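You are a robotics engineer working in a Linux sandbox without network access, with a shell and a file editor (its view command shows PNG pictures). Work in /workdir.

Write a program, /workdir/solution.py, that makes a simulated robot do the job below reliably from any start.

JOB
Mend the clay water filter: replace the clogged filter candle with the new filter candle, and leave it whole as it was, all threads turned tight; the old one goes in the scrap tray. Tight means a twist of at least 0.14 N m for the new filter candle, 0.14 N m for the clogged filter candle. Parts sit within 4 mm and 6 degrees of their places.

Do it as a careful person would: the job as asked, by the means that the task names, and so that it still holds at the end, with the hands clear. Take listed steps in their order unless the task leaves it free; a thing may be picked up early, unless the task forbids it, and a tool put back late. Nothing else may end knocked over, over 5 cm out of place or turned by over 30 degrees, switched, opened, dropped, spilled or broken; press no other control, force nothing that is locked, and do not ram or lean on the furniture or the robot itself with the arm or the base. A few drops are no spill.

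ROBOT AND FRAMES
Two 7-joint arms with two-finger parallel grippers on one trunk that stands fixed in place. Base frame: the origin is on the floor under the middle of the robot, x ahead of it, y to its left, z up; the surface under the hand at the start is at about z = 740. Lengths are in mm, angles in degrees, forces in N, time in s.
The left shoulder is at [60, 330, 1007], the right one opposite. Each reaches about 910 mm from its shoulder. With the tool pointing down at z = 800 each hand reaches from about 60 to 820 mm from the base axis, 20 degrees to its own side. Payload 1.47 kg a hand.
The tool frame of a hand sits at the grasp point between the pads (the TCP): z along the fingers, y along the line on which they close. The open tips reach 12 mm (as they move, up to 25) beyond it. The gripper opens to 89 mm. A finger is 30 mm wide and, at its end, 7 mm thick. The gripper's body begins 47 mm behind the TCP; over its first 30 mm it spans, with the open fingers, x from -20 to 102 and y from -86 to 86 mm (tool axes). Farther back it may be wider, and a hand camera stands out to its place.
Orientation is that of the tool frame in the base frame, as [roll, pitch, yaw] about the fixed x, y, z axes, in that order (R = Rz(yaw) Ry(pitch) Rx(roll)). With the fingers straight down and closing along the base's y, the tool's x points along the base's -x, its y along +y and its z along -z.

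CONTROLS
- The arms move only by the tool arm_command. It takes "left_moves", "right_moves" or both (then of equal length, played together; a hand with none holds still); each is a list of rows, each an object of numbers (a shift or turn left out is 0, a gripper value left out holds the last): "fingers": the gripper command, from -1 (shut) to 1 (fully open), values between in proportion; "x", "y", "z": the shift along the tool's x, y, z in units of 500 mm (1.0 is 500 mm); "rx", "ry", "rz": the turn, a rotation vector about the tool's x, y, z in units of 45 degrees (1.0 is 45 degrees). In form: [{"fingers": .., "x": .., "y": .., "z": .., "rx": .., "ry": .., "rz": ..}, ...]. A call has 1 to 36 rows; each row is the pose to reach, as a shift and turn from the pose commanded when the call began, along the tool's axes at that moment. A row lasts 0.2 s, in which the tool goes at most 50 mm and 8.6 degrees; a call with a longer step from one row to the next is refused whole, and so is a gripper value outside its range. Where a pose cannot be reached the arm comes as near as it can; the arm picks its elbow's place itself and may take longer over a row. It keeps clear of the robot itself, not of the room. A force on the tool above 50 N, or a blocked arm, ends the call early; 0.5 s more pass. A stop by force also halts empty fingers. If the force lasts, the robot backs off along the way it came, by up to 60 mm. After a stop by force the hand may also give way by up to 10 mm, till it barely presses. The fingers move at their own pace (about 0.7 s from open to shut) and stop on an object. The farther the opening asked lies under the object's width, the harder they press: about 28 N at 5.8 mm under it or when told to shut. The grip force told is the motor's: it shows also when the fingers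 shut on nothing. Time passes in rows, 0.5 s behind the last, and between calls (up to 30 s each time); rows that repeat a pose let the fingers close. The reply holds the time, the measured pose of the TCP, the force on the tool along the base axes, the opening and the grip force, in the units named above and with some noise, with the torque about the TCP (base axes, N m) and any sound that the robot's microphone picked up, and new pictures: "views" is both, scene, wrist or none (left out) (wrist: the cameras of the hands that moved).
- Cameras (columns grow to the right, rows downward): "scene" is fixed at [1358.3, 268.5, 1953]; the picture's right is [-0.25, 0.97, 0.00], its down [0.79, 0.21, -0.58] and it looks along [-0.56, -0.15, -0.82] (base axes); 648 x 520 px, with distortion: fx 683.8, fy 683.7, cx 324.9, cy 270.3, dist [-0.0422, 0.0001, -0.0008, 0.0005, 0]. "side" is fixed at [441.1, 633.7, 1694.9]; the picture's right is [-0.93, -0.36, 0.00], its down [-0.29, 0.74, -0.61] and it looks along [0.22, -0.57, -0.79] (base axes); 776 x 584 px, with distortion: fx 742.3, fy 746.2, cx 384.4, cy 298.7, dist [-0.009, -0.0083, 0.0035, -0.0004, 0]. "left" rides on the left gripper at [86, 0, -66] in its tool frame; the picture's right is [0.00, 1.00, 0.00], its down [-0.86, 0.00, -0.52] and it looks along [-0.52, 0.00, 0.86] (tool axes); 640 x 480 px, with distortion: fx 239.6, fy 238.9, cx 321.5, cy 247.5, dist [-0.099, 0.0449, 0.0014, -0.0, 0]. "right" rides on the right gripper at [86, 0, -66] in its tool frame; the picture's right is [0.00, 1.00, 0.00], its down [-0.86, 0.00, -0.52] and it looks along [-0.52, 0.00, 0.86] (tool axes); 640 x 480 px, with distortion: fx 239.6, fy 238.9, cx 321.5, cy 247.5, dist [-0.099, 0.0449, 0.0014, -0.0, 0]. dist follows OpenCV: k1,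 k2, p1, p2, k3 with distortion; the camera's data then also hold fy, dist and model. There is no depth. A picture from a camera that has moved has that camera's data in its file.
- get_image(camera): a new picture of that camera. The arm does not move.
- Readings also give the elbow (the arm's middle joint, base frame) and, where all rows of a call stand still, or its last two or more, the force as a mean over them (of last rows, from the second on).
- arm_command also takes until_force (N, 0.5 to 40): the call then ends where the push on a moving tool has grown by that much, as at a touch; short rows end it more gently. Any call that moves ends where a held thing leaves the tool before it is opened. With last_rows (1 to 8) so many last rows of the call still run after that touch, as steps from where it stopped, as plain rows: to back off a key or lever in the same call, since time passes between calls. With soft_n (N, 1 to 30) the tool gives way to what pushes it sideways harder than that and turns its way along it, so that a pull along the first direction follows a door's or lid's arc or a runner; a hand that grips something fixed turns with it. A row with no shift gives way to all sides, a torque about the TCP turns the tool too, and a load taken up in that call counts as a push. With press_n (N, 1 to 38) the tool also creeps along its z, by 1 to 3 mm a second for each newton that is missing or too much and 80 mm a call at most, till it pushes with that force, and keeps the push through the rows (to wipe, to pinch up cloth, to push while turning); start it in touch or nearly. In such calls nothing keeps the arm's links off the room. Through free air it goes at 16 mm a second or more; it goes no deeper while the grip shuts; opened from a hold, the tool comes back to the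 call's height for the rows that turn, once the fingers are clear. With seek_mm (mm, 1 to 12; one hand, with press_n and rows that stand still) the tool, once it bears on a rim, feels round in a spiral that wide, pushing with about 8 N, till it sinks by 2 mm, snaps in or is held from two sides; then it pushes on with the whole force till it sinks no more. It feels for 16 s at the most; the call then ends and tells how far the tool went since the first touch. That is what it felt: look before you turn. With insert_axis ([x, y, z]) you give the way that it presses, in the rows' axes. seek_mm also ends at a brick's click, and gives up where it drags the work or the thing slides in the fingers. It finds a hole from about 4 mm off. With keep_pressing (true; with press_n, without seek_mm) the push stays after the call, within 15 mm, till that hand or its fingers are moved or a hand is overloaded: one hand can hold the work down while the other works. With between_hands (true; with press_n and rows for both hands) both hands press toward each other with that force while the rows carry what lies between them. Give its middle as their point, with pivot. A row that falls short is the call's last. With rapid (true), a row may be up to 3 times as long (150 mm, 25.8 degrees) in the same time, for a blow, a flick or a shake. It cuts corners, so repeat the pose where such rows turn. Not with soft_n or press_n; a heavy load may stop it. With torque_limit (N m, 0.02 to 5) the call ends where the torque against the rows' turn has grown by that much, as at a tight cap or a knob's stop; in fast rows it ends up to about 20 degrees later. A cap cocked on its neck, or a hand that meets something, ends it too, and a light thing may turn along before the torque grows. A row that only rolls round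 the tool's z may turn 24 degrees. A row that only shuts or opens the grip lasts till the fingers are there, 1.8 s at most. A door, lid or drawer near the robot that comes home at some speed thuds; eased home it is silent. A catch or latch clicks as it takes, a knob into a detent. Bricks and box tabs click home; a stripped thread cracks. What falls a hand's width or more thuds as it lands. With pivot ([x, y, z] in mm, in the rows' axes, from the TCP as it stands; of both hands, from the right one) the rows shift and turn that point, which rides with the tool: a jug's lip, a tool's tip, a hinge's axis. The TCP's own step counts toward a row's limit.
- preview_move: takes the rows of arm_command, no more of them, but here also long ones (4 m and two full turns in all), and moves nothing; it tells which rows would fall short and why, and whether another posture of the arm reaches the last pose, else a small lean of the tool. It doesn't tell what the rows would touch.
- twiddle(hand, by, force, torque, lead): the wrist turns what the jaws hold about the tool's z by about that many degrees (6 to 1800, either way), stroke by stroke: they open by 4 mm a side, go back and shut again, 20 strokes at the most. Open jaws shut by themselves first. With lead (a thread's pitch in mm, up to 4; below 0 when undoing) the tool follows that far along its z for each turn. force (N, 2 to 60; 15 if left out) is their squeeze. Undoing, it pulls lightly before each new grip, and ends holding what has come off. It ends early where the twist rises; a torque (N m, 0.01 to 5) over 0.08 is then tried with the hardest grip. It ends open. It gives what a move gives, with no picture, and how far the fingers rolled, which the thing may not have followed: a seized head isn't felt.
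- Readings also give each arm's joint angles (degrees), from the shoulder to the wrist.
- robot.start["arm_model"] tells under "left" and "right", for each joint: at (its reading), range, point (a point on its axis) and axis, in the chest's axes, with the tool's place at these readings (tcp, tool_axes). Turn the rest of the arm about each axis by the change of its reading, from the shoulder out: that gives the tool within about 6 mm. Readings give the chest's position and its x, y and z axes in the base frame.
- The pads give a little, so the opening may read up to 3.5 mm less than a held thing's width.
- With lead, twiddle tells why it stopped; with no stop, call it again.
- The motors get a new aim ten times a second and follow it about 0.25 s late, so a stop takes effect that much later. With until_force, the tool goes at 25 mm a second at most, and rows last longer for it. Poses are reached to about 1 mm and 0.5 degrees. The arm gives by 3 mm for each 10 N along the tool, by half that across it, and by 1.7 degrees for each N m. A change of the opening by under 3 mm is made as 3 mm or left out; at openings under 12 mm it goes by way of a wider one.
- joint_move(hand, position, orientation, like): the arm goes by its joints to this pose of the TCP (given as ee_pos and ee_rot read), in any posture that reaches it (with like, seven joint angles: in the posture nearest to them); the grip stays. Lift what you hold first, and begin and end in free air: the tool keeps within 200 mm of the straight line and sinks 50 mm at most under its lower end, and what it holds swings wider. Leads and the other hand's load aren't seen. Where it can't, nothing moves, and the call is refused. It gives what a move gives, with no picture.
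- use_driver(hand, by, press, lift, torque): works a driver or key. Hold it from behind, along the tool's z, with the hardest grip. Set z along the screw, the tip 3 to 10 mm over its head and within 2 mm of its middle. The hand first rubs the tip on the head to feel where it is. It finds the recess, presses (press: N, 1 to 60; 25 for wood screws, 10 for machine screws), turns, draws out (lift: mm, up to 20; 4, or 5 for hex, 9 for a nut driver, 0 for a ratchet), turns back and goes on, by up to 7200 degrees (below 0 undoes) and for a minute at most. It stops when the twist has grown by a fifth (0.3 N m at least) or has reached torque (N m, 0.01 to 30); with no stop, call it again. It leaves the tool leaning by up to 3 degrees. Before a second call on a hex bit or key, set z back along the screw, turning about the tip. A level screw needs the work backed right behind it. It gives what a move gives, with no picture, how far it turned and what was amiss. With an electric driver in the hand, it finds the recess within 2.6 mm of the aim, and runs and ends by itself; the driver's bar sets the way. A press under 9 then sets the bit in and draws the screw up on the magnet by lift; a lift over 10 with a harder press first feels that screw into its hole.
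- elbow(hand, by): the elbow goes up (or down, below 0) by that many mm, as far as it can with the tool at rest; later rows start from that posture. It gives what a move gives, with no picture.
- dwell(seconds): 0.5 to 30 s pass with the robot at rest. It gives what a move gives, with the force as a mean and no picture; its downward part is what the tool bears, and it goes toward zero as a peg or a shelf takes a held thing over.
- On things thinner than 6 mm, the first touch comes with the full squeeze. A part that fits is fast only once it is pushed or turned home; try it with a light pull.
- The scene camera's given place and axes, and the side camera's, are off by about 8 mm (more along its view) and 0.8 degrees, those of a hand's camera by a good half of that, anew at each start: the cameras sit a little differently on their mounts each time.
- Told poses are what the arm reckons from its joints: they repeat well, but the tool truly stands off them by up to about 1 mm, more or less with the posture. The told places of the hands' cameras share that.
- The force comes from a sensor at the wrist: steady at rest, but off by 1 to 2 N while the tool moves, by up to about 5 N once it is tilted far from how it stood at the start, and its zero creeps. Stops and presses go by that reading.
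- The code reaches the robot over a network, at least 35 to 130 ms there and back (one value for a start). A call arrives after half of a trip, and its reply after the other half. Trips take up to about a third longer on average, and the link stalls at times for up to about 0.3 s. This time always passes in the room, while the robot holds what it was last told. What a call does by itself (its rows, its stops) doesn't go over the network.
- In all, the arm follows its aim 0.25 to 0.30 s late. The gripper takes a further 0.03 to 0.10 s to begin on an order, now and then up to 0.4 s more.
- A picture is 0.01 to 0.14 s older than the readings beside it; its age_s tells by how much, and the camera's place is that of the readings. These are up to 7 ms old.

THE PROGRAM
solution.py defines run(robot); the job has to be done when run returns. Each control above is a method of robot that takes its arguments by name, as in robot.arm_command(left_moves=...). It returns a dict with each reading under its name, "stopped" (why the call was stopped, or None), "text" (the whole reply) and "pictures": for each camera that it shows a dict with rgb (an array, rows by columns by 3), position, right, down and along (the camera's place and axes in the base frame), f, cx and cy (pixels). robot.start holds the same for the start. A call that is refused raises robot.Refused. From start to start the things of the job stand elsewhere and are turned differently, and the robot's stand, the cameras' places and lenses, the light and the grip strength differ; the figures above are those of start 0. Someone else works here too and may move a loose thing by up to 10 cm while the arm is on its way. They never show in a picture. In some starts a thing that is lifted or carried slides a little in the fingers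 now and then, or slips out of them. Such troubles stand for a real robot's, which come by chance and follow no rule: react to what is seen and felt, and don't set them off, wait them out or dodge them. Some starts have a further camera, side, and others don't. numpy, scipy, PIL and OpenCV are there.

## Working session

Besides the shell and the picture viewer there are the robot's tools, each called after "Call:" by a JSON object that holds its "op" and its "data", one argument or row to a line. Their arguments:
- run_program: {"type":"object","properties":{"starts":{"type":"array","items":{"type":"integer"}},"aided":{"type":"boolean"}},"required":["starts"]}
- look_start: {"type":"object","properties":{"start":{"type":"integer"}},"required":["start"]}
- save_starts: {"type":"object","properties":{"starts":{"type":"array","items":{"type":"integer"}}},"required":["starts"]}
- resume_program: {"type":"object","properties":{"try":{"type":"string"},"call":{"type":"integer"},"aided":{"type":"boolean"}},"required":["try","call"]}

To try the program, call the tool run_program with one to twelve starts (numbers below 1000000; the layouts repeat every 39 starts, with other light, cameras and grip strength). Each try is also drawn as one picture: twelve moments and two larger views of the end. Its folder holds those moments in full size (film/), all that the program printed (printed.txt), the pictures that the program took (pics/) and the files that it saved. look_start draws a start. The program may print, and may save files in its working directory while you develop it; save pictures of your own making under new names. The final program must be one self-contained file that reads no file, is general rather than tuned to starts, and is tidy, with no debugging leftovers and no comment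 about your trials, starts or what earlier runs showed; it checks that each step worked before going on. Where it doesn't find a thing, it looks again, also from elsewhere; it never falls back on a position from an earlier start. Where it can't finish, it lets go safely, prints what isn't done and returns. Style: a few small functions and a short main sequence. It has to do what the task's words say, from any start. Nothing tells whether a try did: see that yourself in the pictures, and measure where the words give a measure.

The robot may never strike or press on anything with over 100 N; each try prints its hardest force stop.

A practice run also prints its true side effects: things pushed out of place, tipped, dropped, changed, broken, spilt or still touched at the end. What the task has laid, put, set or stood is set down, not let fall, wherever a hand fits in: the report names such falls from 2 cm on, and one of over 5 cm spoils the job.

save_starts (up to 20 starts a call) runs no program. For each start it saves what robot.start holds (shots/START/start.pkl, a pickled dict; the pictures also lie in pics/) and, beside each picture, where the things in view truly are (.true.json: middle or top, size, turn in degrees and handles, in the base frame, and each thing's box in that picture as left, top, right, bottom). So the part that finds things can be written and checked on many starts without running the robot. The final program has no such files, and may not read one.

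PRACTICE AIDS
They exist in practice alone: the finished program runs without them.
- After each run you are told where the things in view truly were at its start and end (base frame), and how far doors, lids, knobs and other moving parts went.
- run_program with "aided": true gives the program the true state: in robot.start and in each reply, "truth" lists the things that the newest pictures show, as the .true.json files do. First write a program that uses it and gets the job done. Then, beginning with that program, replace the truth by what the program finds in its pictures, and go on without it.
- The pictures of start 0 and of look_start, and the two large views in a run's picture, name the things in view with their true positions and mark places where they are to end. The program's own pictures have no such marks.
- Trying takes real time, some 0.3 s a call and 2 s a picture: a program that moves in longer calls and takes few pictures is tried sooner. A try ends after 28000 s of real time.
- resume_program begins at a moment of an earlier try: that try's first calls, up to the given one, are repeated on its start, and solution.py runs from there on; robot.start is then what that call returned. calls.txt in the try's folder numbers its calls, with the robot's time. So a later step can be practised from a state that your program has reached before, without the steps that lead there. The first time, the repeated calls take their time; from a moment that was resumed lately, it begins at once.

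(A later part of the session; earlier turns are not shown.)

```bash
cd /workdir/dev; cat p1_vision.py
```

```text
"""Replace the filter candle of a clay water filter.

Lengths are in mm, angles in degrees, forces in N. A pose is a 4 x 4 matrix in the base frame.
"""
from contextlib import suppress
from itertools import product

import numpy as np
from scipy.ndimage import distance_transform_edt, gaussian_filter1d, map_coordinates, median_filter
from scipy.spatial.transform import Rotation

TABLE = 740.0
BENCH = np.stack(np.meshgrid(np.arange(250.0, 950, 10), np.arange(-750.0, 800, 10), [TABLE], indexing="ij"), -1)[:, :, 0]
TRAY_FLOOR, BLOCK_TOP, CANDLE_SEAT, SIEVE_SEAT, LID_SEAT = 4, 18, 32, 121, 128  # heights above the bench
THREAD = 9  # how far a candle sinks as it is screwed in
TIGHT = 0.2  # N m
STROKE = 300  # the turn that the wrist makes in one grip
OPEN, CANDLE_GAP = 89.0, 66.0  # openings of the fingers
SLANTS = {90: 0, 20: 0, 10: 3, 45: 4, 70: 5, 110: 5, 135: 12, 0: 12, 160: 15, 180: 15, -20: 15}  # see slant: costs
SAG = 10  # extra room for a load, which may slide in the fingers
REACH = 640  # from the shoulder to the wrist, with the arm almost stretched


# ---------------------------------------------------------------- geometry

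def pose(place=(0, 0, 0), axes=np.eye(3)):
    result = np.eye(4)
    result[:3, :3], result[:3, 3] = axes, place
    return result


def turn(axes, *angles):
    """Rotation about the moving axes that are named, one after the other."""
    return Rotation.from_euler(axes.upper(), angles if len(angles) > 1 else angles[0], degrees=True).as_matrix()


def apply(frame, points):
    return np.asarray(points, float) @ frame[:3, :3].T + frame[:3, 3]


def nudge(frame, step):
    """The frame shifted along and turned about its own axes by six numbers."""
    return frame @ pose(step[:3], Rotation.from_rotvec(step[3:], degrees=True).as_matrix())


def raised(frame, height):
    return pose((0, 0, height)) @ frame


def backed(tool, distance):
    return tool @ pose((0, 0, -distance))


def down(yaw, tilt=0.0):
    """The axes of a hand that points down with its camera toward yaw; tilt swings the fingers that way."""
    return turn("zxy", yaw, 180, tilt)


def offset(start, goal):
    """The six numbers that nudge start to goal."""
    change = inverse(start) @ goal
    return np.concatenate([change[:3, 3], Rotation.from_matrix(change[:3, :3]).as_rotvec(degrees=True)])


def glide(start, goal, pace=40.0, spin=0.0):
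    """Evenly spaced poses from start to goal, which turn by spin about the vertical on the way."""
    shift, rest = (goal - start)[:3, 3], offset(pose(axes=turn("z", spin)) @ start, goal) * (0, 0, 0, 1, 1, 1)
    count = int(max(length(shift) / pace, np.hypot(spin, length(rest)) / 7.5)) + 1
    return [pose(start[:3, 3] + share * shift, turn("z", share * spin) @ nudge(start, share * rest)[:3, :3])
            for share in np.linspace(0, 1, count + 1)[1:]]


def heading(vector):
    return float(np.degrees(np.arctan2(vector[1], vector[0])))


def wrap(angle):
    return (angle + 180) % 360 - 180


def length(vector):
    return np.linalg.norm(vector, axis=-1)


inverse = np.linalg.inv


# ---------------------------------------------------------------- pictures

class Shot:
    """A picture, the pose of its camera, and the hand that may hide a part of it."""

    def __init__(self, picture, camera=None, tool=None, gap=0.0, load=None):
        self.picture, self.tool, self.gap, self.load = picture, tool, gap, load
        axes = np.column_stack([picture[key] for key in ("right", "down", "along")])
        self.camera = pose(picture["position"], axes) if camera is None else camera
        rgb = np.asarray(picture["rgb"], np.float32) + 4
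        red, green, blue = np.moveaxis(np.log(rgb), 2, 0)
        r, b = red - green, blue - green
        self.channels = {  # each rises by about 1 from the bench's wood to the thing
            "clay": (rgb[..., 0] - rgb[..., 1]) / 40,
            "green": (rgb[..., 1] - rgb[..., [0, 2]].max(-1)) / 45,
            "blue": (b - r) / 0.8, "unblue": (r - b) / 0.8,
            "white": rgb[..., 2] / 80,
            "ochre": (-b - 1.2 * abs(r - 0.3)) / 0.5 * np.minimum(rgb[..., 0] / 75, 1),
            "pine": (green - 2 * b - 1.5 * abs(r - 0.1)) / 0.4,
            "dark": -rgb.mean(axis=2) / 80,
            "r": r, "b": b, "light": green}

    def pixels(self, points):
        local = apply(inverse(self.camera), points)
        depth = np.maximum(local[..., 2], 1.0)
        x, y = np.clip(local[..., 0] / depth, -3, 3), np.clip(local[..., 1] / depth, -3, 3)
        k1, k2, p1, p2, k3 = self.picture.get("dist", np.zeros(5))
        rr = x * x + y * y
        scale = 1 + rr * (k1 + rr * (k2 + rr * k3))
        u = x * scale + 2 * p1 * x * y + p2 * (rr + 2 * x * x)
        v = y * scale + p1 * (rr + 2 * y * y) + 2 * p2 * x * y
        f = self.picture["f"]
        return np.stack([self.picture["cx"] + f * u, self.picture["cy"] + self.picture.get("fy", f) * v], -1)

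    def shows(self, points):
        """Which points are in the picture and not behind the camera's own gripper or its load."""
        rows, columns = self.channels["r"].shape
        pixels = self.pixels(points)
        seen = ((pixels > 3) & (pixels < [columns - 4, rows - 4])).all(-1)
        if self.tool is not None:
            eye = apply(inverse(self.tool), self.camera[:3, 3])
            rays = apply(inverse(self.tool), points) - eye
            for x in (-16, 0, 16):
                share = (x - eye[0]) / np.minimum(rays[..., 0], -1e-6)
                y, z = abs(eye[1] + share * rays[..., 1]), eye[2] + share * rays[..., 2]
                finger = (z < tip_reach(self.gap) + 2) & (y > self.gap / 2 - 2) & (y < self.gap / 2 + 12 + np.maximum(-15 - z, 0) * 2)
                seen &= ~((share < 1) & (finger | (z < -40)))
            for distance in range(60, 200, 20) if self.load else ():
                seen &= self.load.distance(apply(self.tool, eye + rays * (distance / length(rays))[..., None])) > 2
        return seen

    def sample(self, channel, pixels):
        return map_coordinates(self.channels[channel], [pixels[..., 1], pixels[..., 0]], order=1, mode="nearest")

    def plan(self, channel, xs, ys, z):
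        """The channel on a level grid at height z, NaN where that is hidden."""
        points = np.stack(np.broadcast_arrays(xs[:, None], ys[None, :], z), -1)
        return np.where(self.shows(points), self.sample(channel, self.pixels(points)), np.nan)


def tip_reach(gap):
    """How far the finger tips reach beyond the TCP at this opening."""
    return 25.0 - 13.5 * (gap / 89.0) ** 2.4


# ---------------------------------------------------------------- outlines
# An outline function takes the eye's place in the thing's own frame and lists its edges:
# (a chain of points, a point on the side where the channel is higher, the channel).

def arc(radius, z, middle=0.0, half=180.0, count=48):
    angles = np.radians(np.linspace(middle - half, middle + half, count + 1))
    return np.column_stack([radius * np.cos(angles), radius * np.sin(angles), np.full(count + 1, z)])


def line(start, end, count):
    return np.linspace(start, end, count + 1)


def box_edges(half_x, half_y, corner, z, channel):
    sides = [line((s * half_x, corner - half_y, z), (s * half_x, half_y - corner, z), 8) for s in (-1, 1)]
    sides += [line((corner - half_x, s * half_y, z), (half_x - corner, s * half_y, z), 8) for s in (-1, 1)]
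    return [(side, (0, 0, z), channel) for side in sides]


def end_arc(eye, radius, z, near, count):
    """The part of a cylinder's end circle that faces the eye (near) or faces away from it."""
    half = np.degrees(np.arccos(min(radius / max(length(eye[:2]), 1e-6), 1)))
    if near:
        return arc(radius, z, heading(eye), max(half - 12, 10), count)
    return arc(radius, z, heading(eye) + 180, 168 - half, count)


def cylinder_edges(eye, radius, low, high, top, channel, count):
    """Both flanks of a cylinder from low to high, and the rim (radius, z) of its upper end."""
    half = np.degrees(np.arccos(min(radius / max(length(eye[:2]), 1e-6), 1)))
    inner = (0, 0, (low + high) / 2)
    flanks = zip(arc(radius, low, heading(eye), half, 1), arc(radius, high, heading(eye), half, 1))
    return [(line(a, b, count), inner, channel) for a, b in flanks] + [
        (end_arc(eye, *top, eye[2] < top[1], count), (0, 0, low), channel)]


def candle_outline(eye, channel="white"):
    """Origin under the middle of the blue base, z up along the body."""
    return cylinder_edges(eye, 25, 16, 76, (23.4, 83), channel, 10) + [
        (end_arc(eye, 25 if eye[2] > 10 else 27, 10, True, 8), (0, 0, 60), "unblue"),
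        (end_arc(eye, 27, 0, eye[2] > 0, 8), (0, 0, 60), "blue")]


def old_candle_outline(eye):
    return candle_outline(eye, "ochre")


def lid_outline(eye):
    return [(arc(104.5, 12.3), (0, 0, 12), "clay")]


def is_lid(frame, shot):
    """The jar's rim has the lid's outline, but no clay across it."""
    face, rim = (np.median(shot.sample("clay", shot.pixels(apply(frame, arc(radius, 15))))) for radius in (55, 99))
    return face > 0.6 * rim


def jar_outline(eye):
    return [(arc(102.4, 136), (0, 0, 136), "clay")]


def filter_outline(eye):
    """The closed filter as seen aslant from afar."""
    return cylinder_edges(eye, 103, 60, 140, (104, 144), "clay", 16) + [(end_arc(eye, 90, 28, True, 16), (0, 0, 100), "clay")]


def sieve_outline(eye):
    return [(arc(73.5, 4), (0, 0, 4), "white")] + cylinder_edges(eye, 12, 24, 32, (11.5, 34.5), "dark", 4)


def block_outline(eye):
    return box_edges(40, 40, 2, 18, "pine") + [(arc(7.5, 18, count=12), (0, 0, 18), "dark")]


def tray_outline(eye):
    rim, foot = box_edges(80, 60, 15, 28, "green"), box_edges(80, 60, 15, 1, "green")
    facing = eye[0] < -80, eye[0] > 80, eye[1] < -60, eye[1] > 60
    return [low if near else high for high, low, near in zip(rim, foot, facing)]


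FINGER_EDGES = [((-14.6, 44.7, 6.6), (-14.7, 44.7, -20.5), 14), ((-11.6, 44.7, 10.5), (12.4, 44.7, 10.7), 10),
                ((15.3, 47.2, 10.2), (15.3, 50.9, 10.3), 4), ((15.9, 51.7, 6.9), (15.9, 51.7, -2.2), 6),
                ((8.2, 58.3, -3.0), (8.5, 58.2, -23.1), 12), ((8.4, 68.0, -38.3), (8.5, 74.9, -45.6), 10)]
CAMERA_PLACE = np.array([86.0, 0, -66.0])


def fingers_outline(eye):
    """The open fingers in the tool's axes, with the origin at the hand camera."""
    return [(line(a, b, count) * (1, side, 1) - CAMERA_PLACE,
             ((5, side * 48, -12) if a[2] > -30 else (5, side * 60, -40)) - CAMERA_PLACE, "dark")
            for side in (-1, 1) for a, b, count in FINGER_EDGES]


# ---------------------------------------------------------------- finding things

def trace(outline, frame, shot, reach):
    """The outline's visible points, each with the pixel, normal and strength of the edge near it, and a weight."""
    steps = np.arange(-reach - 2, reach + 2.1, 0.5)
    found = []
    for chain, inner, channel in outline(apply(inverse(frame), shot.camera[:3, 3])):
        points = (chain[1:] + chain[:-1]) / 2
        points *= np.where(np.ptp(length(chain[:, :2])) < 1e-6, [length(chain[0, :2]) / length(points[0, :2])] * 2 + [1], 1)
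        middle = shot.pixels(apply(frame, points))
        normal = np.diff(shot.pixels(apply(frame, chain)), axis=0)[:, ::-1] * (1, -1)
        span = np.maximum(length(normal), 1e-9)
        normal /= span[:, None]
        normal *= np.sign(((middle - shot.pixels(apply(frame, inner))) * normal).sum(1))[:, None]
        profile = shot.sample(channel, middle[:, None] + steps[:, None] * normal[:, None])
        fall = -gaussian_filter1d(profile, 2.0, order=1, mode="nearest") * 7
        peak = 4 + np.argmax((fall * (1 - 0.4 * (steps / reach) ** 2))[:, 4:-4], axis=1)
        before, at, after = (fall[np.arange(len(peak)), peak + k] for k in (-1, 0, 1))
        offset = steps[peak] + np.clip(0.25 * (after - before) / np.maximum(2 * at - before - after, 1e-6), -0.5, 0.5)
        marks = np.column_stack([points, middle + offset[:, None] * normal, normal, at, np.minimum(span / 8, 1)])
        found.append(marks[shot.shows(apply(frame, points))])
    return np.vstack(found)


def fit(outline, guess, shot, slack, about=None, reach=8):
    """Pull the outline onto the picture's edges; slack tells how far it may shift and turn in the frame about.

    Returns the pose and the share of the visible outline that lies on a clear edge.
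    """
    def moved(step):
        return nudge(about, step * slack) @ inverse(about) @ guess

    def errors(step):
        return ((shot.pixels(apply(moved(step), marks[:, :3])) - marks[:, 3:5]) * marks[:, 5:7]).sum(1)

    about = pose(guess[:3, 3]) if about is None else about
    slack, step = np.array(slack, float), np.zeros(6)
    for width in np.geomspace(reach, 2.5, 5):
        marks = trace(outline, moved(step), shot, width)
        weights = marks[:, 8] / max(marks[:, 8].mean(), 1e-9) if len(marks) else marks[:, 8]
        clear = (marks[:, 7] > 0.25) * weights
        for _ in range(4):
            error = errors(step)
            slope = np.column_stack([(errors(step + 0.01 * unit) - error) / 0.01 for unit in np.eye(6)])
            weighted = slope.T * clear / (1 + (error / (0.3 * width)) ** 2) ** 2 * (2.5 / width) ** 2
            step -= np.linalg.solve(weighted @ slope + np.eye(6), weighted @ error + step)
    tolerance = np.maximum(1.3, 0.7 * shot.picture["f"] / length(apply(moved(step), marks[:, :3]) - shot.camera[:3, 3]))
    return moved(step), (clear * (abs(errors(step)) < tolerance)).sum() / max(len(clear), 30)


def search(outline, frames, shot, half, count=4, cell=3.0):
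    """The likeliest poses among these frames, shifted over the bench by up to half (in x, in y)."""
    size = np.round(np.array(half) / cell).astype(int)
    margin = int(125 / cell)
    xs, ys = (frames[0][i, 3] + cell * np.arange(-size[i] - margin, size[i] + margin + 1) for i in (0, 1))
    plans, scores = {}, []

    def view(channel, point):
        key = channel, 3.0 * round(point[2] / 3)
        if key not in plans:
            plans[key] = shot.plan(channel, xs, ys, key[1])
        i, j = margin + np.round((point[:2] - frames[0][:2, 3]) / cell).astype(int)
        return plans[key][i:i + 2 * size[0] + 1, j:j + 2 * size[1] + 1]

    for frame in frames:
        votes = []
        for chain, inner, channel in outline(apply(inverse(frame), shot.camera[:3, 3])):
            for point in chain[1::2]:
                inward = (inner - point) * 5 / length(inner - point)
                votes.append(view(channel, apply(frame, point + inward)) - view(channel, apply(frame, point - inward)))
        scores.append(np.nan_to_num(np.clip(votes, -0.5, 0.8), nan=0.1).mean(0))
    scores, best = np.array(scores), []
    for _ in range(count):
        k, i, j = np.unravel_index(np.argmax(scores), scores.shape)
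        best.append(pose([*(np.array([i, j]) - size) * cell, 0]) @ frames[k])
        scores[:, max(i - 4, 0):i + 5, max(j - 4, 0):j + 5] = -1
    return best


def likeliest(outline, frames, shot, shifts):
    """Each frame moved by the shift at which the picture steps most clearly across the outline, the clearest first."""
    rated = []
    for frame in frames:
        votes = []
        for chain, inner, channel in outline(apply(inverse(frame), shot.camera[:3, 3])):
            for point in chain[1::2]:
                inward = (inner - point) * 4 / length(inner - point)
                inside, outside = (shot.pixels(apply(frame, point + side * inward) + shifts) for side in (1, -1))
                votes.append(shot.sample(channel, inside) - shot.sample(channel, outside))
        scores = np.clip(votes, -0.5, 0.6).mean(0)
        rated.append((scores.max(), pose(shifts[np.argmax(scores)]) @ frame))
    return [frame for _, frame in sorted(rated, key=lambda pair: -pair[0])]


def bare_wood(shots, sample):
    """Which places of the grid BENCH are on the bench and look like the wood in most of the sample."""
    plans = [np.stack([shot.plan(key, BENCH[:, 0, 0], BENCH[0, :, 1], TABLE) for key in ("r", "b", "light")], -1) for shot in shots]
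    unlike = np.fmin(*[(abs(plan - np.nanmedian(plan[sample], axis=0)) / (0.055, 0.09, 0.6)).max(-1) for plan in plans])
    return (unlike < 1.7) & np.outer((unlike < 1).sum(1) > 30, (unlike < 1).sum(0) > 12)


def camera_mount(picture, tool):
    """The hand camera's true pose in the tool frame, from where the open fingers show in its picture."""
    shot, told = Shot(picture), tool @ pose(CAMERA_PLACE)
    guess, = likeliest(fingers_outline, [told], shot, np.array(list(product(np.arange(-18, 19, 1.5), repeat=3))))
    seen, share = fit(fingers_outline, guess, shot, (4, 4, 4, 0.3, 0.3, 0.3), reach=6)
    return inverse(tool) @ (told @ inverse(seen) if share > 0.5 else np.eye(4)) @ shot.camera
```

```bash
cd /workdir/dev; cat p2_motion.py
```

```text
# ---------------------------------------------------------------- the things on the bench

class Setback(Exception):
    """A step did not work out."""


class Thing:
    """A thing's looks, its bulk (a box with round corners), how it can lie, and where it was last seen.

    rests are its usual poses on the bench, first the one in the filter; falls are those it may have after a drop.
    width is that of the place where it is gripped; hollow is (wall, floor) for a vessel.
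    """

    def __init__(self, name, outline, half, corner, heights, rests, falls=(), width=0.0, hollow=None):
        self.name, self.outline, self.rests, self.falls, self.width = name, outline, rests, falls, width
        self.half, self.corner, self.heights, self.hollow = np.array(half, float), corner, heights, hollow
        self.ends, self.pose = np.outer(heights, (0, 0, 1)), None

    @property
    def middle(self):
        return apply(self.pose, self.ends.mean(0))

    @property
    def tilt(self):
        return np.degrees(np.arccos(np.clip(self.pose[2, 2], -1, 1)))

    @property
    def seated(self):
        return abs(self.pose[2, 3] - TABLE - self.rests[0][2, 3]) < 3 and self.tilt < 3

    def distance(self, points, open_top=False):
        """How far the points are from the thing, below 0 within it. Without open_top, a vessel counts as full."""
        local = apply(inverse(self.pose), points)
        beside = abs(local[..., :2]) - self.half + self.corner
        beside = length(np.maximum(beside, 0)) + np.minimum(beside.max(-1), 0) - self.corner
        beyond = np.maximum(self.heights[0] - local[..., 2], local[..., 2] - self.heights[1])
        if open_top and self.hollow:
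            wall, floor = self.hollow
            return np.minimum(corner_distance(abs(beside + wall / 2) - wall / 2, beyond), corner_distance(beside, local[..., 2] - floor))
        return corner_distance(beside, beyond)

    def rate(self, guess, shot, askew, others):
        """Fit the outline from this guess, keeping its height and tilt unless askew. Gives the pose and its rating."""
        yaw = 0.01 if self.corner == self.half[0] and guess[2, 2] > 0.99 else 10
        found, share = fit(self.outline, guess, shot, (10, 10, 8, 5, 5, yaw) if askew else (10, 10, 0.5, 0.3, 0.3, yaw))
        rim = apply(found, arc(self.corner - 8, 10))
        sunk = askew and min([rim[:, 2].min() - TABLE] + [other.distance(rim, True).min() for other in others]) < -5
        mistaken = self.outline is lid_outline and not is_lid(found, shot)
        return found, 0 if sunk or mistaken else share - 0.15 * askew

    def spot(self, shot, others=(), around=None, half=(130, 130)):
        """Update the pose from this picture, searching if the thing has moved or fallen. Tells whether it shows."""
        def best():
            return max(fits, key=lambda result: result[1], default=(None, 0))

        place, fits = pose((*(self.middle if around is None else around)[:2], TABLE)), []
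        rests, falls = ([place @ frame for frame in frames] for frames in (self.rests, self.falls))
        if self.pose is not None and around is None:
            nearest = min(rests, key=lambda rest: length(apply(rest - self.pose, self.ends)).sum())
            fits.append(self.rate(nearest if falls else self.pose, shot, False, others))
            if self.tilt > 8:  # a slanted circle fits in two ways; the one that also fits from elsewhere is right
                fits.append(self.rate(self.pose, shot, True, others))
        if best()[1] < 0.7:
            fits += [self.rate(guess, shot, False, others) for guess in search(self.outline, rests, shot, half)]
        if best()[1] < 0.7 and falls:
            guesses = [best()[0]] + search(self.outline, falls, shot, half, 6)
            fits += [self.rate(guess, shot, True, others) for guess in [self.pose] * (self.pose is not None) + guesses]
        if best()[1] > 0.5:
            self.pose = best()[0]
        return best()[1] > 0.5


def corner_distance(beside, beyond):
    return np.hypot(np.maximum(beside, 0), np.maximum(beyond, 0)) + np.minimum(np.maximum(beside, beyond), 0)


def level_rests(heights, yaws=(0,)):
    return [pose((0, 0, height), turn("z", yaw)) for height in heights for yaw in yaws]


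def disc(name, outline, radius, height, seat, width):
    """The lid or the sieve. Dropped, it may lean on something with its edge on the bench, or lie askew on the jar."""
    leans = [(0.93 * radius * np.sin(np.radians(tilt)), tilt) for tilt in range(12, 75, 12)]
    leans += product((seat - 14, seat, seat + 14), (12, 24, 36))
    falls = [pose((0, 0, z), turn("zyz", yaw, tilt, -yaw)) for z, tilt in leans for yaw in range(0, 360, 15 if tilt > 30 else 30)]
    return Thing(name, outline, (radius, radius), radius, (0, height), level_rests((seat, 0)), falls + level_rests([seat + 14]), width)


def candle(name, outline):
    """A candle stands in the jar or in the block, or lies. Dropped, it may lie or lean in the tray or in the jar."""
    def lying(floor, slope):
        lift = 26.2 * np.cos(np.radians(slope)) + 37 * abs(np.sin(np.radians(slope)))
        return [pose((0, 0, floor + lift), turn("zy", yaw, 91.4 - slope)) @ pose((0, 0, -37)) for yaw in range(0, 360, 15)]

    falls = [frame for floor, slope in product((TRAY_FLOOR, CANDLE_SEAT), (-20, 0, 20, 45, 70)) for frame in lying(floor, slope)]
    return Thing(name, outline, (27, 27), 27, (-12, 86), level_rests((CANDLE_SEAT, BLOCK_TOP)) + lying(0, 0), falls, 49.5)


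# ---------------------------------------------------------------- the hands

def hand_spheres(gap):
    """The hand's bulk as spheres (x, y, z, radius) in the tool frame."""
    y, z = gap / 2, tip_reach(gap)
    half = [(x, y + 3.5, z - back, 3.5) for x in (-11.5, 0, 11.5) for back in (3.5, 15, 30)]
    half += [(0, y + 7, z - 20, 7), (0, y + 7, z - 33, 8), (0, y + 14, z - 50, 14), (0, y + 26, -60, 17),
             (0, 25, -77, 30), (-42, 10, -84, 17), (-42, 10, -105, 17), (92, 6, -79, 26), (55, 0, -95, 20),
             (0, 0, -100, 40), (0, 0, -145, 48), (0, 0, -195, 50), (0, 0, -250, 58)]
    return np.vstack([half, np.array(half) * (1, -1, 1, 1)])


class Hand:
    """One arm with its gripper and camera. things are what it has to keep clear of."""

    def __init__(self, robot, side, readings, things):
        self.robot, self.side, self.readings, self.things = robot, side, readings, things
        self.sign = 1 if side == "left" else -1
        self.shoulder = np.add(readings["chest position"], readings["arm_model"][side]["point"][0])
        self.mount = camera_mount(readings["pictures"][side], self.tool)
        self.held = self.in_hand = None

    def read(self, name):
        return np.array(self.readings[f"{self.side}_{name}"], float)

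    @property
    def tool(self):
        return pose(self.read("ee_pos"), turn("zyx", *self.read("ee_rot")[::-1]))

    @property
    def gap(self):
        return float(self.read("finger_gap"))

    def look(self):
        picture = self.robot.get_image(camera=self.side)["pictures"][self.side]
        return Shot(picture, self.tool @ self.mount, self.tool, self.gap, self.held)

    def bearing(self, point):
        return heading(point - self.shoulder)

    def stretch(self, tool, shift=0.0):
        """The distance from the shoulder to the wrist at this tool pose."""
        flange = apply(tool, (0, 0, -247)) + shift - self.shoulder
        return np.hypot(flange @ tool[:3, 2], length(flange @ tool[:3, :2]) - 76)

    def within_reach(self, tool):
        while self.stretch(tool) > REACH:
            tool = pose(turn("z", self.bearing(tool[:3, 3])) @ (-2, 0, 0)) @ tool
        return tool

    def clearance(self, tools, gap, working_on=None):
        """How near the hand and its load come to the bench or to a thing at these poses.

        The thing that it is working on does not count, and for that work it may reach into a vessel.
        """
        spheres = hand_spheres(gap)
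        if any((tool[:3, 2] @ turn("z", self.bearing(tool[:3, 3])))[0] > 0.45 for tool in tools):
            spheres = np.vstack([spheres, (-76, -35, -247, 48), (-76, 35, -247, 48)])  # the wrist hangs under the hand
        if self.held and not working_on:
            rims = np.vstack([arc(self.held.corner, z, count=16) for z in self.held.heights])
            spheres = np.vstack([spheres, np.column_stack([apply(self.in_hand, rims), np.full(len(rims), SAG)])])
        points = np.array([apply(tool, spheres[:, :3]) for tool in tools])
        gaps = [thing.distance(points, bool(working_on)) for thing in self.things
                if thing.pose is not None and thing not in (self.held, working_on)]
        return (np.min([points[..., 2] - TABLE] + gaps, axis=0) - spheres[:, 3]).min()

    def rows(self, steps):
        return {f"{self.side}_moves": [dict(zip(("x", "y", "z", "rx", "ry", "rz"), map(float, step)))
                                       for step in np.divide(steps, (500, 500, 500, 45, 45, 45))]}

    def play(self, steps, gap=None, **options):
        """One call of the arm: steps are offsets from the pose that it was last told. Tells why it stopped, if so."""
        moves = self.rows(steps)
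        if gap is not None:
            moves[f"{self.side}_moves"][0]["fingers"] = gap / OPEN * 2 - 1
        try:
            self.readings.update(self.robot.arm_command(**moves, **options))
        except self.robot.Refused as refusal:
            raise Setback(f"a move was refused ({refusal})") from None
        if self.held:
            self.held.pose = self.tool @ self.in_hand
            if self.gap < self.held.width - 12:
                lost, self.held = self.held, None
                raise Setback(f"the {lost.name} slipped out of the fingers")
        return self.readings["stopped"]

    def set_gap(self, gap):
        if abs(gap - self.gap) > 3:
            self.play([np.zeros(6)], gap)

    def follow(self, path, gap=None, **options):
        """Go along the poses. Tells whether a touch ended that early."""
        path = [self.within_reach(tool) for tool in path]
        for first in range(0, len(path), 22):
            part = path[first:first + 22] + path[-1:] * (first + 22 >= len(path))
            stopped = self.play([offset(self.tool, tool) for tool in part], gap, **options)
            if stopped and options:
                return True
            if stopped or length(offset(self.tool, part[-1])) > 12:
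                raise Setback(f"the {self.side} hand could not get where it should")
        return False

    def move(self, goal, pace=30.0, **options):
        return self.follow(glide(self.tool, goal, pace), **options)

    def route(self, goal, gap):
        """Up, across as low as the things allow and gently with a load, and down, turning as the wrist permits."""
        start, twist = self.tool, self.sign * self.read("joint angles")[6]
        bearings = [self.bearing(tool[:3, 3]) for tool in (start, goal)]
        swings = [heading(tool[:3, 1]) + 90 - bearing for tool, bearing in zip((start, goal), bearings)]
        spin = bearings[1] + wrap(swings[1]) - bearings[0] - twist - wrap(swings[0] - twist)
        for height in max(start[2, 3], goal[2, 3]) + np.arange(0, 330, 15):
            lifted, hover = (raised(tool, height - tool[2, 3]) for tool in (start, goal))
            across = [self.within_reach(tool) for tool in glide(lifted, hover, 14 if self.held else 40, spin)]
            if self.clearance([lifted] + across, max(gap, self.gap)) > 15:
                return glide(start, lifted) + across + glide(hover, goal)
        raise Setback("there is no free way for the hand")

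    def travel(self, goal, gap=None):
        self.follow(self.route(goal, gap or self.gap), gap)

    def reaches(self, goal):
        """Whether the arm can follow its route to this pose."""
        steps = np.array([offset(self.tool, tool) for tool in self.route(goal, self.gap)])
        for step, before in zip(steps[1:, 3:], steps[:, 3:]):
            if length(step - before) > 180:
                step *= 1 - 360 / length(step)
        reply = self.robot.preview_move(**self.rows(steps[::-1][::len(steps) // 36 + 1][::-1]))
        return self.stretch(goal) < REACH and not any("fall short" in key for key in reply)

    def clear_above(self, tool, gap):
        """The pose, raised as far as it takes to be well clear of everything."""
        while self.clearance([self.within_reach(tool)], gap) < 16:
            tool = raised(tool, 5)
        return tool

    def rest(self):
        self.travel(pose(self.shoulder + (290, 0, 50), down(0)), None if self.held else OPEN)

    def take(self, thing, grip, gap):
        """Close in on the grip along the fingers, and shut them on the thing."""
        self.set_gap(gap)
        self.travel(backed(grip, 35))
        for _ in range(2):
            if self.move(grip, 6, until_force=6) and length(offset(self.tool, grip)[:3]) > 3:
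                raise Setback(f"the fingers met something on their way to the {thing.name}")
            if length(offset(self.tool, grip)[:3]) < 1:
                break
        self.free_force = self.read("wrist_force")
        self.shut_on(thing)
        self.in_hand = pose(offset(self.tool, grip)[:3] * (1, 0, 1)) @ inverse(grip) @ thing.pose

    def shut_on(self, thing):
        self.in_hand = inverse(self.tool) @ thing.pose
        self.set_gap(0)
        if abs(self.gap - thing.width) > 4:
            raise Setback(f"the fingers missed the {thing.name}")
        self.held = thing

    def lift(self):
        if self.move(raised(self.tool, 25), 5, until_force=11):
            caught = self.held
            self.release()
            raise Setback(f"the {caught.name} is caught on something")
        self.check_hold()

    def check_hold(self):
        """See how the held thing sits between the fingers now; it may have slid and tipped."""
        def settle(guess):
            return fit(outline, guess, shot, (4, 0.7, 4, 3 if knob else 0.3, 2, 0.3), self.tool, 12)

        shot, outline = self.look(), self.held.outline
        shot.load, knob = None, self.held.width < 40  # a knob can rock sideways as well
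        fits = [settle(self.tool @ self.in_hand)]
        if fits[0][1] < 0.75:
            slides = np.array(list(product(range(-10, 11, 2), [0], range(-10, 31, 2)))) @ self.tool[:3, :3].T
            tipped = [nudge(self.tool, (0, 0, 0, roll, pitch, 0)) @ self.in_hand
                      for pitch in range(-24, 25, 4) for roll in (np.arange(-8, 9, 4) if knob else [0])]
            fits += [settle(guess) for guess in likeliest(outline, tipped, shot, slides)[:8]]
        found, share = max(fits, key=lambda result: result[1] + 0.15 * (result is fits[0]))
        if share > 0.45:
            self.held.pose, self.in_hand = found, inverse(self.tool) @ found

    def touch_down(self, goal):
        """Sink to the pose that goal() gives for the present hold, until the load bears. Tells how far above it."""
        self.move(raised(goal(), self.tool[2, 3] - goal()[2, 3]))
        if not self.move(raised(goal(), -10), 2.5, until_force=3.5):
            raise Setback(f"the {self.held.name} found nothing to stand on")
        if self.tool[2, 3] - goal()[2, 3] > 5:
            self.check_hold()
        return self.tool[2, 3] - goal()[2, 3]

    def set_down(self, goal, gap=OPEN):
        """Carry the load to goal(), feel round if it bears too early, and let go."""
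        self.travel(self.clear_above(raised(goal(), 25), self.gap))
        self.check_hold()
        for hop in hops(2.2):
            short = self.touch_down(lambda: hop @ goal())
            if short < 5.5:
                return self.release(gap)
            if short > 18:
                break
            self.move(raised(self.tool, 5))
        raise Setback(f"the {self.held.name} met something before it was down")

    def release(self, gap=OPEN):
        self.held = None
        self.set_gap(gap)
        self.move(backed(self.tool, 55))


def hops(step):
    """Small shifts to feel round with: none, then two rings."""
    return [pose(point) for point in ((0, 0, 0), *arc(step, 0, count=6)[1:], *arc(2 * step, 0, count=12)[1:])]
```

```bash
cd /workdir/dev; cat p3_job.py
```

```text
# ---------------------------------------------------------------- threads

def twist(hand, angle, pace, **options):
    """Roll the hand about its fingers' axis; above 0 screws in. Tells how far it went."""
    before = heading(hand.tool[:3, 0])
    angles = np.linspace(0, angle, int(abs(angle) / pace) + 2)[1:]
    joint = hand.read("joint angles")[6]
    hand.play([(0, 0, 0, 0, 0, a) for a in [*angles, angle]], **options)
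    rough = hand.sign * (joint - hand.read("joint angles")[6])
    return rough + wrap(before - heading(hand.tool[:3, 0]) - rough)


def load(hand):
    """The force on the hand, less what its sensor read before it took hold."""
    return hand.read("wrist_force") - hand.free_force


def ease(hand, rise=0.0):
    """Give way to the sideways load, which would drag the jar along, and rise by so much."""
    step = hand.tool[:3, :3].T @ (*np.clip(0.15 * load(hand)[:2], -1.5, 1.5), rise)
    hand.play([(*step, 0, 0, 0)] * 2)


def thread_holds(hand):
    """Pull lightly on the held candle, until it either resists or comes up."""
    height = hand.tool[2, 3]
    for _ in range(15):
        ease(hand, 1.2 + max(0.3 * load(hand)[2], 0))
        if load(hand)[2] < -4:
            break
        if hand.tool[2, 3] > height + 3.5:
            return False
    return True


def grip_anew(hand, angle):
    """Open, roll back by the angle, and shut on the candle again."""
    thing, hand.held = hand.held, None
    hand.set_gap(CANDLE_GAP)
    twist(hand, angle, 23)
    hand.free_force = hand.read("wrist_force")
    hand.shut_on(thing)
    ease(hand)


def unscrew(hand):
    for stroke in range(7):
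        if not thread_holds(hand):
            return
        if stroke:
            grip_anew(hand, STROKE)
        loosened = 0 if stroke else twist(hand, -40, 5, press_n=8)
        twist(hand, -STROKE - loosened, 20, press_n=3)
    hand.release(CANDLE_GAP)
    raise Setback("the candle does not come off its thread")


def tighten(hand):
    """Turn the engaged candle in, in small steps once it bears, until it is tight. Tells how far that was."""
    turned, left, snug, bearing = 0.0, 0.0, 0.0, False
    while turned < 1500 and snug < 45:
        if left < 10:
            grip_anew(hand, left - STROKE)
            left = STROKE
        step = twist(hand, 3, 1.6, press_n=10) if bearing else twist(hand, left, 10, press_n=5, torque_limit=0.08)
        turned, left, snug = turned + step, left - step, snug + step * bearing
        torque = hand.read("moment")[2]
        if bearing and torque >= TIGHT:
            return turned
        bearing = torque > 0.08 or bool(hand.readings["stopped"])
    hand.release(CANDLE_GAP)
    raise Setback("the candle does not get tight")


# ---------------------------------------------------------------- the job

class Job:
    def __init__(self, robot):
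        self.jar = Thing("jar", jar_outline, (104, 104), 104, (0, 136), level_rests([0]), hollow=(19, CANDLE_SEAT))
        self.lid = disc("lid", lid_outline, 104, 70, LID_SEAT, 35.5)
        self.sieve = disc("sieve", sieve_outline, 90, 35, SIEVE_SEAT, 23.7)
        self.block = Thing("block", block_outline, (40, 40), 0, (0, BLOCK_TOP), level_rests([0], range(0, 90, 15)))
        self.tray = Thing("tray", tray_outline, (80, 60), 12, (0, 28), level_rests([0], range(0, 180, 15)), hollow=(6, TRAY_FLOOR))
        self.old, self.new = candle("clogged candle", old_candle_outline), candle("new candle", candle_outline)
        self.things = [self.jar, self.lid, self.sieve, self.block, self.tray, self.old, self.new]
        readings = dict(robot.start)
        self.left, self.right = (Hand(robot, side, readings, self.things) for side in ("left", "right"))
        self.bare = None

    # -- looking

    def survey(self):
        """Find everything roughly, and map the bare wood of the bench."""
        shots = [self.right.look(), self.left.look()]
        whole = Thing("filter", filter_outline, (104, 104), 104, (0, 198), level_rests([0]))
        for thing, hand in ((whole, self.right), (self.tray, self.left), (self.block, self.right), (self.new, self.right)):
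            if not any(thing.spot(shot, (), hand.shoulder + (520, -150 * hand.sign, 0), (240, 330)) for shot in shots[::-hand.sign]):
                self.look_around(self.use(hand), thing)
        for thing in (self.jar, self.old, self.sieve, self.lid):
            thing.pose = pose((*whole.middle[:2], TABLE)) @ thing.rests[0]
        self.bare = bare_wood(shots, whole.distance(BENCH) < 220)

    def sight(self, hand, thing, *where):
        """Look for the thing from here. If it sits in the filter, that also tells where the parts with it are."""
        known = [other for other in self.things if other.pose is not None and other is not hand.held]
        stack = [part for part in known if self.jar in known and part.seated and length((part.middle - self.jar.middle)[:2]) < 20]
        seen = thing.spot(hand.look(), [self.jar] * (self.jar in known and thing is not self.jar), *where)
        for part in stack if thing in stack and thing.seated else ():
            part.pose = pose((thing.middle - part.middle) * (1, 1, 0)) @ part.pose
        return seen

    def look_around(self, hand, thing):
        for reach, bearing in ((520, 15), (600, -20), (660, 30), (420, 45)):
            yaw = -hand.sign * bearing
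            hand.travel(pose(hand.shoulder + turn("z", yaw) @ (reach, 0, 40), down(yaw, 25)))
            if self.sight(hand, thing, hand.tool[:3, 3], (300, 330)):
                return
        raise Setback(f"the {thing.name} is nowhere to be seen")

    def visit(self, hand, thing, viewpoint):
        """Look at the thing from the pose that viewpoint() gives, until it is seen to stay where it was."""
        for _ in range(4):
            before = thing.pose
            hand.travel(hand.clear_above(viewpoint(), hand.gap if hand.held else OPEN), None if hand.held else OPEN)
            if not self.sight(hand, thing):
                self.look_around(hand, thing)
            elif length(apply(thing.pose - before, thing.ends)).max() < 25:
                return
        raise Setback(f"the {thing.name} does not stay in sight")

    def overlook(self, hand, thing, *shift):
        self.visit(hand, thing, lambda: above(hand, thing, *shift))

    # -- choosing

    def use(self, hand):
        """The hand, once the other one is out of its way."""
        other = self.right if hand is self.left else self.left
        if length(other.tool[:3, 3] - other.shoulder - (290, 0, 50)) > 30:
            other.rest()
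        return hand

    def handier(self, *things):
        return self.use(min((self.left, self.right), key=lambda hand: max(
            length((thing.middle - hand.shoulder)[:2]) for thing in things)))

    def free_places(self, hand, thing, radius):
        """Places beside the filter for a disc of this radius, best first, and what speaks against each."""
        bare = 10 * distance_transform_edt(np.pad(median_filter(self.bare, 5), 1))[1:-1, 1:-1] - 5
        room = np.min([other.distance(BENCH + (0, 0, 10)) for other in self.things if other is not thing], axis=0)
        lean = -hand.in_hand[0, 2] if hand.held in (self.lid, self.sieve) else 0
        tool = pose((0, 0, 130), down(hand.bearing(self.jar.middle), np.degrees(np.arcsin(lean))))
        cost = length((BENCH - self.jar.middle - (50, 250 * hand.sign, 0)) * (1, 0.5, 0))
        lacks = radius + 28 - room, 10 * (radius + 10 - room), radius + 20 - bare, hand.stretch(tool, BENCH) - REACH + 10
        cost += (np.maximum(lacks, 0) ** 2).sum(0)
        best = np.argsort(cost, axis=None)[:1200]
        return BENCH.reshape(-1, 3)[best], cost.ravel()[best]

    def put_aside(self, hand):
        """Set the hand's load down on a free place; the lid leaves room for the sieve."""
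        thing = hand.held
        places, costs = self.free_places(hand, thing, max(thing.corner, 60))
        if thing is self.lid:
            others, further = self.free_places(hand, self.sieve, self.sieve.corner)
            overlap = np.maximum(thing.corner + self.sieve.corner + 28 - length(places[:, None] - others), 0)
            costs = costs + np.min(further + overlap ** 2, axis=1)
        place = places[np.argmin(costs)]
        try:
            if thing in (self.lid, self.sieve):
                self.level_down(place)
            else:
                self.lay_candle(hand, place, heading(place - self.jar.middle) + 90)
        finally:
            if hand.held:
                self.bare &= length(BENCH - place) > 60

    def choose(self, hand, thing, options, gap):
        """The key of the cheapest option (cost, tool pose, key) at which the hand is clear, and that the arm reaches."""
        rated = [(cost + abs(hand.stretch(tool) - 470) / 20 - min(room, 25), tool, key) for cost, tool, key in options
                 if (room := hand.clearance([tool, backed(tool, 55)], gap, thing)) > 3]
        for _, tool, key in sorted(rated, key=lambda option: option[0])[:12]:
            if hand.reaches(raised(tool, 25)):
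                return key
        raise Setback(f"the hand has no room to handle the {thing.name}")

    # -- lid and sieve

    def knob_grip(self, part):
        """A grip on the knob, leaning no more than the reach to it and to the jar asks; on a fallen part, any that fits."""
        def grip(swing, tilt):
            tips = (45 if part is self.lid else 6.5) + 15 * np.sin(np.radians(tilt))
            return backed(part.pose @ pose((0, 0, tips), down(yaw + swing, tilt)), tip_reach(part.width))

        hand, yaw = self.left, self.left.bearing(self.jar.middle)
        knobs = [apply(frame, (0, 0, part.heights[1] + 45)) for frame in (part.pose, self.jar.pose @ part.rests[0])]
        lean = next((t for t in range(0, 36, 2) if max(hand.stretch(pose(knob, down(yaw, t))) for knob in knobs) < REACH - 15), 36)
        if part.tilt < 8:
            return grip(0, lean)
        grips = [(abs(swing) / 15, grip(swing, tilt)) for swing in range(-150, 181, 30) for tilt in {lean, max(lean, 20)}]
        return self.choose(hand, part, [(cost + 20 * tool[2, 2], tool, tool) for cost, tool in grips], OPEN)

    def fetch(self, part):
        """Take the lid or the sieve by its knob."""
        self.inspect(part)
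        self.left.take(part, self.knob_grip(part), OPEN)
        self.left.lift()

    def inspect(self, part):
        """Look at the lid or the sieve from just before its grip; at a fallen one, first from above."""
        hand = self.use(self.left)
        self.visit(hand, part, lambda: backed(self.knob_grip(part), 55) if part.tilt < 8 else above(hand, part))
        if part.tilt >= 8:
            self.visit(hand, part, lambda: backed(self.knob_grip(part), 55))

    def level_down(self, place):
        """Set the held lid or sieve down level."""
        def goal():
            tool = inverse(hand.in_hand)
            return pose(place, turn("z", hand.bearing(self.jar.middle) - 90 - heading(tool[:3, 1]))) @ tool

        hand = self.left
        hand.set_down(goal)

    def take_off(self, part):
        self.fetch(part)
        self.put_aside(self.left)
        self.inspect(part)
        if part.pose[2, 3] > TABLE + 20:
            raise Setback(f"the {part.name} is not on the bench")

    def put_back(self, part):
        self.overlook(self.use(self.left), self.jar)
        seat = apply(self.jar.pose, part.rests[0][:3, 3])
        self.fetch(part)
        self.level_down(seat)
        self.inspect(part)
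        if not part.seated or length(part.pose[:3, 3] - seat) > 3.5:
            raise Setback(f"the {part.name} does not sit in its place")

    # -- candles

    def in_thread(self, thing):
        return thing.tilt < 8 and length(thing.pose[:3, 3] - apply(self.jar.pose, (0, 0, CANDLE_SEAT))) < 15

    def candle_grip(self, hand, thing):
        """The best grip on a candle as it stands or lies; in its thread, with the wrist ready to unscrew it."""
        bearing, axis = hand.bearing(thing.middle), thing.pose[:3, 2]
        if self.in_thread(thing):
            return thing.pose @ pose((0, 0, 72), down(bearing - STROKE / 2 - heading(thing.pose[:3, 0])))
        frame = pose(thing.pose[:3, 3], turn("zyz", heading(axis), thing.tilt, (bearing - heading(axis)) * (thing.tilt < 8)))
        options = []
        for (angle, cost), spin in product(SLANTS.items(), range(0, 360, 10)):
            axes = down(spin, 90 - angle)
            turned = frame[:3, :3] @ axes
            cost += np.degrees(np.arccos(np.clip(-turned[2, 2], -1, 1))) / 10 + abs(wrap(heading(turned[:, 0]) - bearing)) / 300
            for along, short in product((58, 48, 37, 25), (5, 10, 15)) if turned[2, 2] < -0.65 else ():
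                grip = backed(frame @ pose((0, 0, along + 9 * axes[2, 2] ** 4), axes), short)
                options.append((cost + short / 3 + (58 - along) ** 2 / 100, grip))
        best, least = None, np.inf
        for cost, grip in sorted(options, key=lambda option: option[0]):
            if cost < least and hand.stretch(raised(grip, 30)) < REACH:
                way = [grip, backed(grip, 35), raised(backed(grip, 35), 40)]
                room = min(hand.clearance(way, CANDLE_GAP, thing), hand.clearance([grip], thing.width, thing))
                if room > 0.5 and (cost := cost + 6 * max(4 - room, 0)) < least:
                    best, least = grip, cost
        if best is None:
            raise Setback(f"there is no room to grip the {thing.name}")
        return best

    def pick_candle(self, hand, thing):
        def viewpoint():
            loose_in_jar = self.jar.distance(thing.middle) < 0 and not self.in_thread(thing)
            return above(hand, self.jar) if loose_in_jar else raised(self.candle_grip(hand, thing), 60)

        self.visit(hand, thing, viewpoint)
        threaded = self.in_thread(thing)
        hand.take(thing, self.candle_grip(hand, thing), CANDLE_GAP)
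        if threaded:
            unscrew(hand)
        hand.lift()

    def lay_candle(self, hand, place, direction):
        """Lay the held candle down at the place, roughly along the direction, as level as the hand can get it."""
        def goal(yaw, angle):
            lift = 27 * abs(np.cos(np.radians(angle))) + 37 * np.sin(np.radians(angle))
            return holding(hand, yaw, angle, 37, place + (0, 0, lift))

        def cost(yaw, angle):
            return 2 * min(angle, 180 - angle) + max(abs(wrap(2 * (yaw - direction))) / 2 - 40, 0)

        ways = product(range(0, 360, 15), [a for s in (0, 10, 15, 20, 25, 30) for a in (s, 180 - s) if abs(a - slant(hand)) < 90])
        way = self.choose(hand, hand.held, [(cost(*way), goal(*way), way) for way in ways], CANDLE_GAP)
        hand.set_down(lambda: goal(*way), CANDLE_GAP)

    def stand_in_block(self, hand):
        def goal(yaw):
            return holding(hand, yaw, 90, -12, apply(self.block.pose, (0, 0, BLOCK_TOP - 10)))

        self.overlook(hand, self.block, (-55, 0, 90))
        hand.check_hold()
        yaw = self.choose(hand, hand.held, [(0, goal(yaw), yaw) for yaw in range(0, 360, 10)], OPEN)
        hand.set_down(lambda: goal(yaw))

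    def screw_in(self, hand):
        def goal():
            stud = self.jar.pose[:3, 3] + (0, 0, CANDLE_SEAT + THREAD - 12)
            return holding(hand, hand.bearing(stud) + STROKE / 2, 90, -12, stud)

        hand.travel(hand.clear_above(goal(), hand.gap))
        if hand.move(raised(goal(), 20), 10, until_force=6):
            raise Setback("something is in the way in the jar")
        hand.check_hold()
        for hop in hops(3.5)[:7]:
            hand.free_force = hand.read("wrist_force") + (0, 0, 1.7)
            hand.touch_down(lambda: hop @ goal())
            turned = twist(hand, STROKE, 15, press_n=5, torque_limit=0.15)
            if thread_holds(hand):
                return turned + tighten(hand)
            hand.move(raised(hand.tool, 5))
            twist(hand, -turned, 23)
        raise Setback("the candle's thread does not catch")

    def scrap_old(self):
        hand = self.handier(self.old)
        self.pick_candle(hand, self.old)
        self.overlook(hand, self.tray)
        self.lay_candle(hand, apply(self.tray.pose, (0, 0, TRAY_FLOOR)), heading(self.tray.pose[:3, 0]))
        self.overlook(hand, self.old)
        self.sight(hand, self.tray)
        if self.tray.distance(self.old.middle - (0, 0, 22)) > 0:
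            raise Setback("the clogged candle is not in the tray")

    def fit_new(self):
        for _ in range(5):
            hand = self.handier(self.new, self.jar) if self.new.tilt < 35 else self.handier(self.new, self.block)
            self.overlook(hand, self.new)
            self.sight(hand, self.block)
            self.pick_candle(hand, self.new)
            if in_line(hand):
                self.overlook(hand, self.jar)
                hand.check_hold()
            if in_line(hand):
                break
            self.stand_in_block(hand) if 5 < slant(hand) < 140 else self.put_aside(hand)
        else:
            raise Setback("the new candle does not stay upright")
        turned = self.screw_in(hand)
        hand.release(CANDLE_GAP)
        if turned < 720:
            raise Setback("the new candle binds before it is home")

    def let_go(self):
        """Put down what the hands hold, on a free place or else right below, and open them."""
        for hand in (self.left, self.right):
            for _ in range(3):
                with suppress(Setback):
                    if hand.held:
                        self.put_aside(hand)
            if hand.held:
                hand.move(raised(hand.tool, TABLE - hand.tool[2, 3]), 5, until_force=3.5)
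                hand.release()
            hand.set_gap(max(hand.gap, CANDLE_GAP))


def slant(hand):
    """The held candle's angle in the hand: 90 along the fingers, 0 across them with its top toward the camera."""
    return (heading(hand.in_hand[[0, 2], 2] * (1, -1)) + 90) % 360 - 90


def in_line(hand):
    """Whether the held candle would turn about its own axis as the hand rolls."""
    return abs(slant(hand) - 90) < 5 and abs(apply(hand.in_hand, (0, 0, 72))[0]) < 5


def above(hand, thing, shift=(0, 0, 130)):
    """A viewpoint over the thing; the shift's x points away from the shoulder."""
    yaw = hand.bearing(thing.middle)
    return pose(thing.middle + turn("z", yaw) @ shift, down(yaw))


def holding(hand, yaw, angle, along, place):
    """The tool pose that raises the held candle's axis to this angle, with a point along it at the place."""
    axes = down(yaw, angle - slant(hand))
    return pose(place - axes @ apply(hand.in_hand, (0, 0, along)), axes)


def attempt(job, step, *arguments):
    """Do a step, beginning it anew after a setback. Tells whether it was done."""
    for _ in range(4):
        try:
            step(*arguments)
            return True
        except Setback as setback:
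            print(f"Setback: {setback}.")
        with suppress(Setback):
            job.let_go()
    return False


def run(robot):
    job = Job(robot)
    steps = [("find the things", job.survey),
             ("take off the lid", job.take_off, job.lid),
             ("take out the sieve", job.take_off, job.sieve),
             ("scrap the clogged candle", job.scrap_old),
             ("screw in the new candle", job.fit_new),
             ("put back the sieve", job.put_back, job.sieve),
             ("put back the lid", job.put_back, job.lid)]
    while steps and attempt(job, *steps[0][1:]):
        steps.pop(0)
    for hand in (job.left, job.right):
        attempt(job, hand.rest)
    print("Not done: " + ", ".join(step[0] for step in steps) + "." if steps else "The filter is mended.")
```

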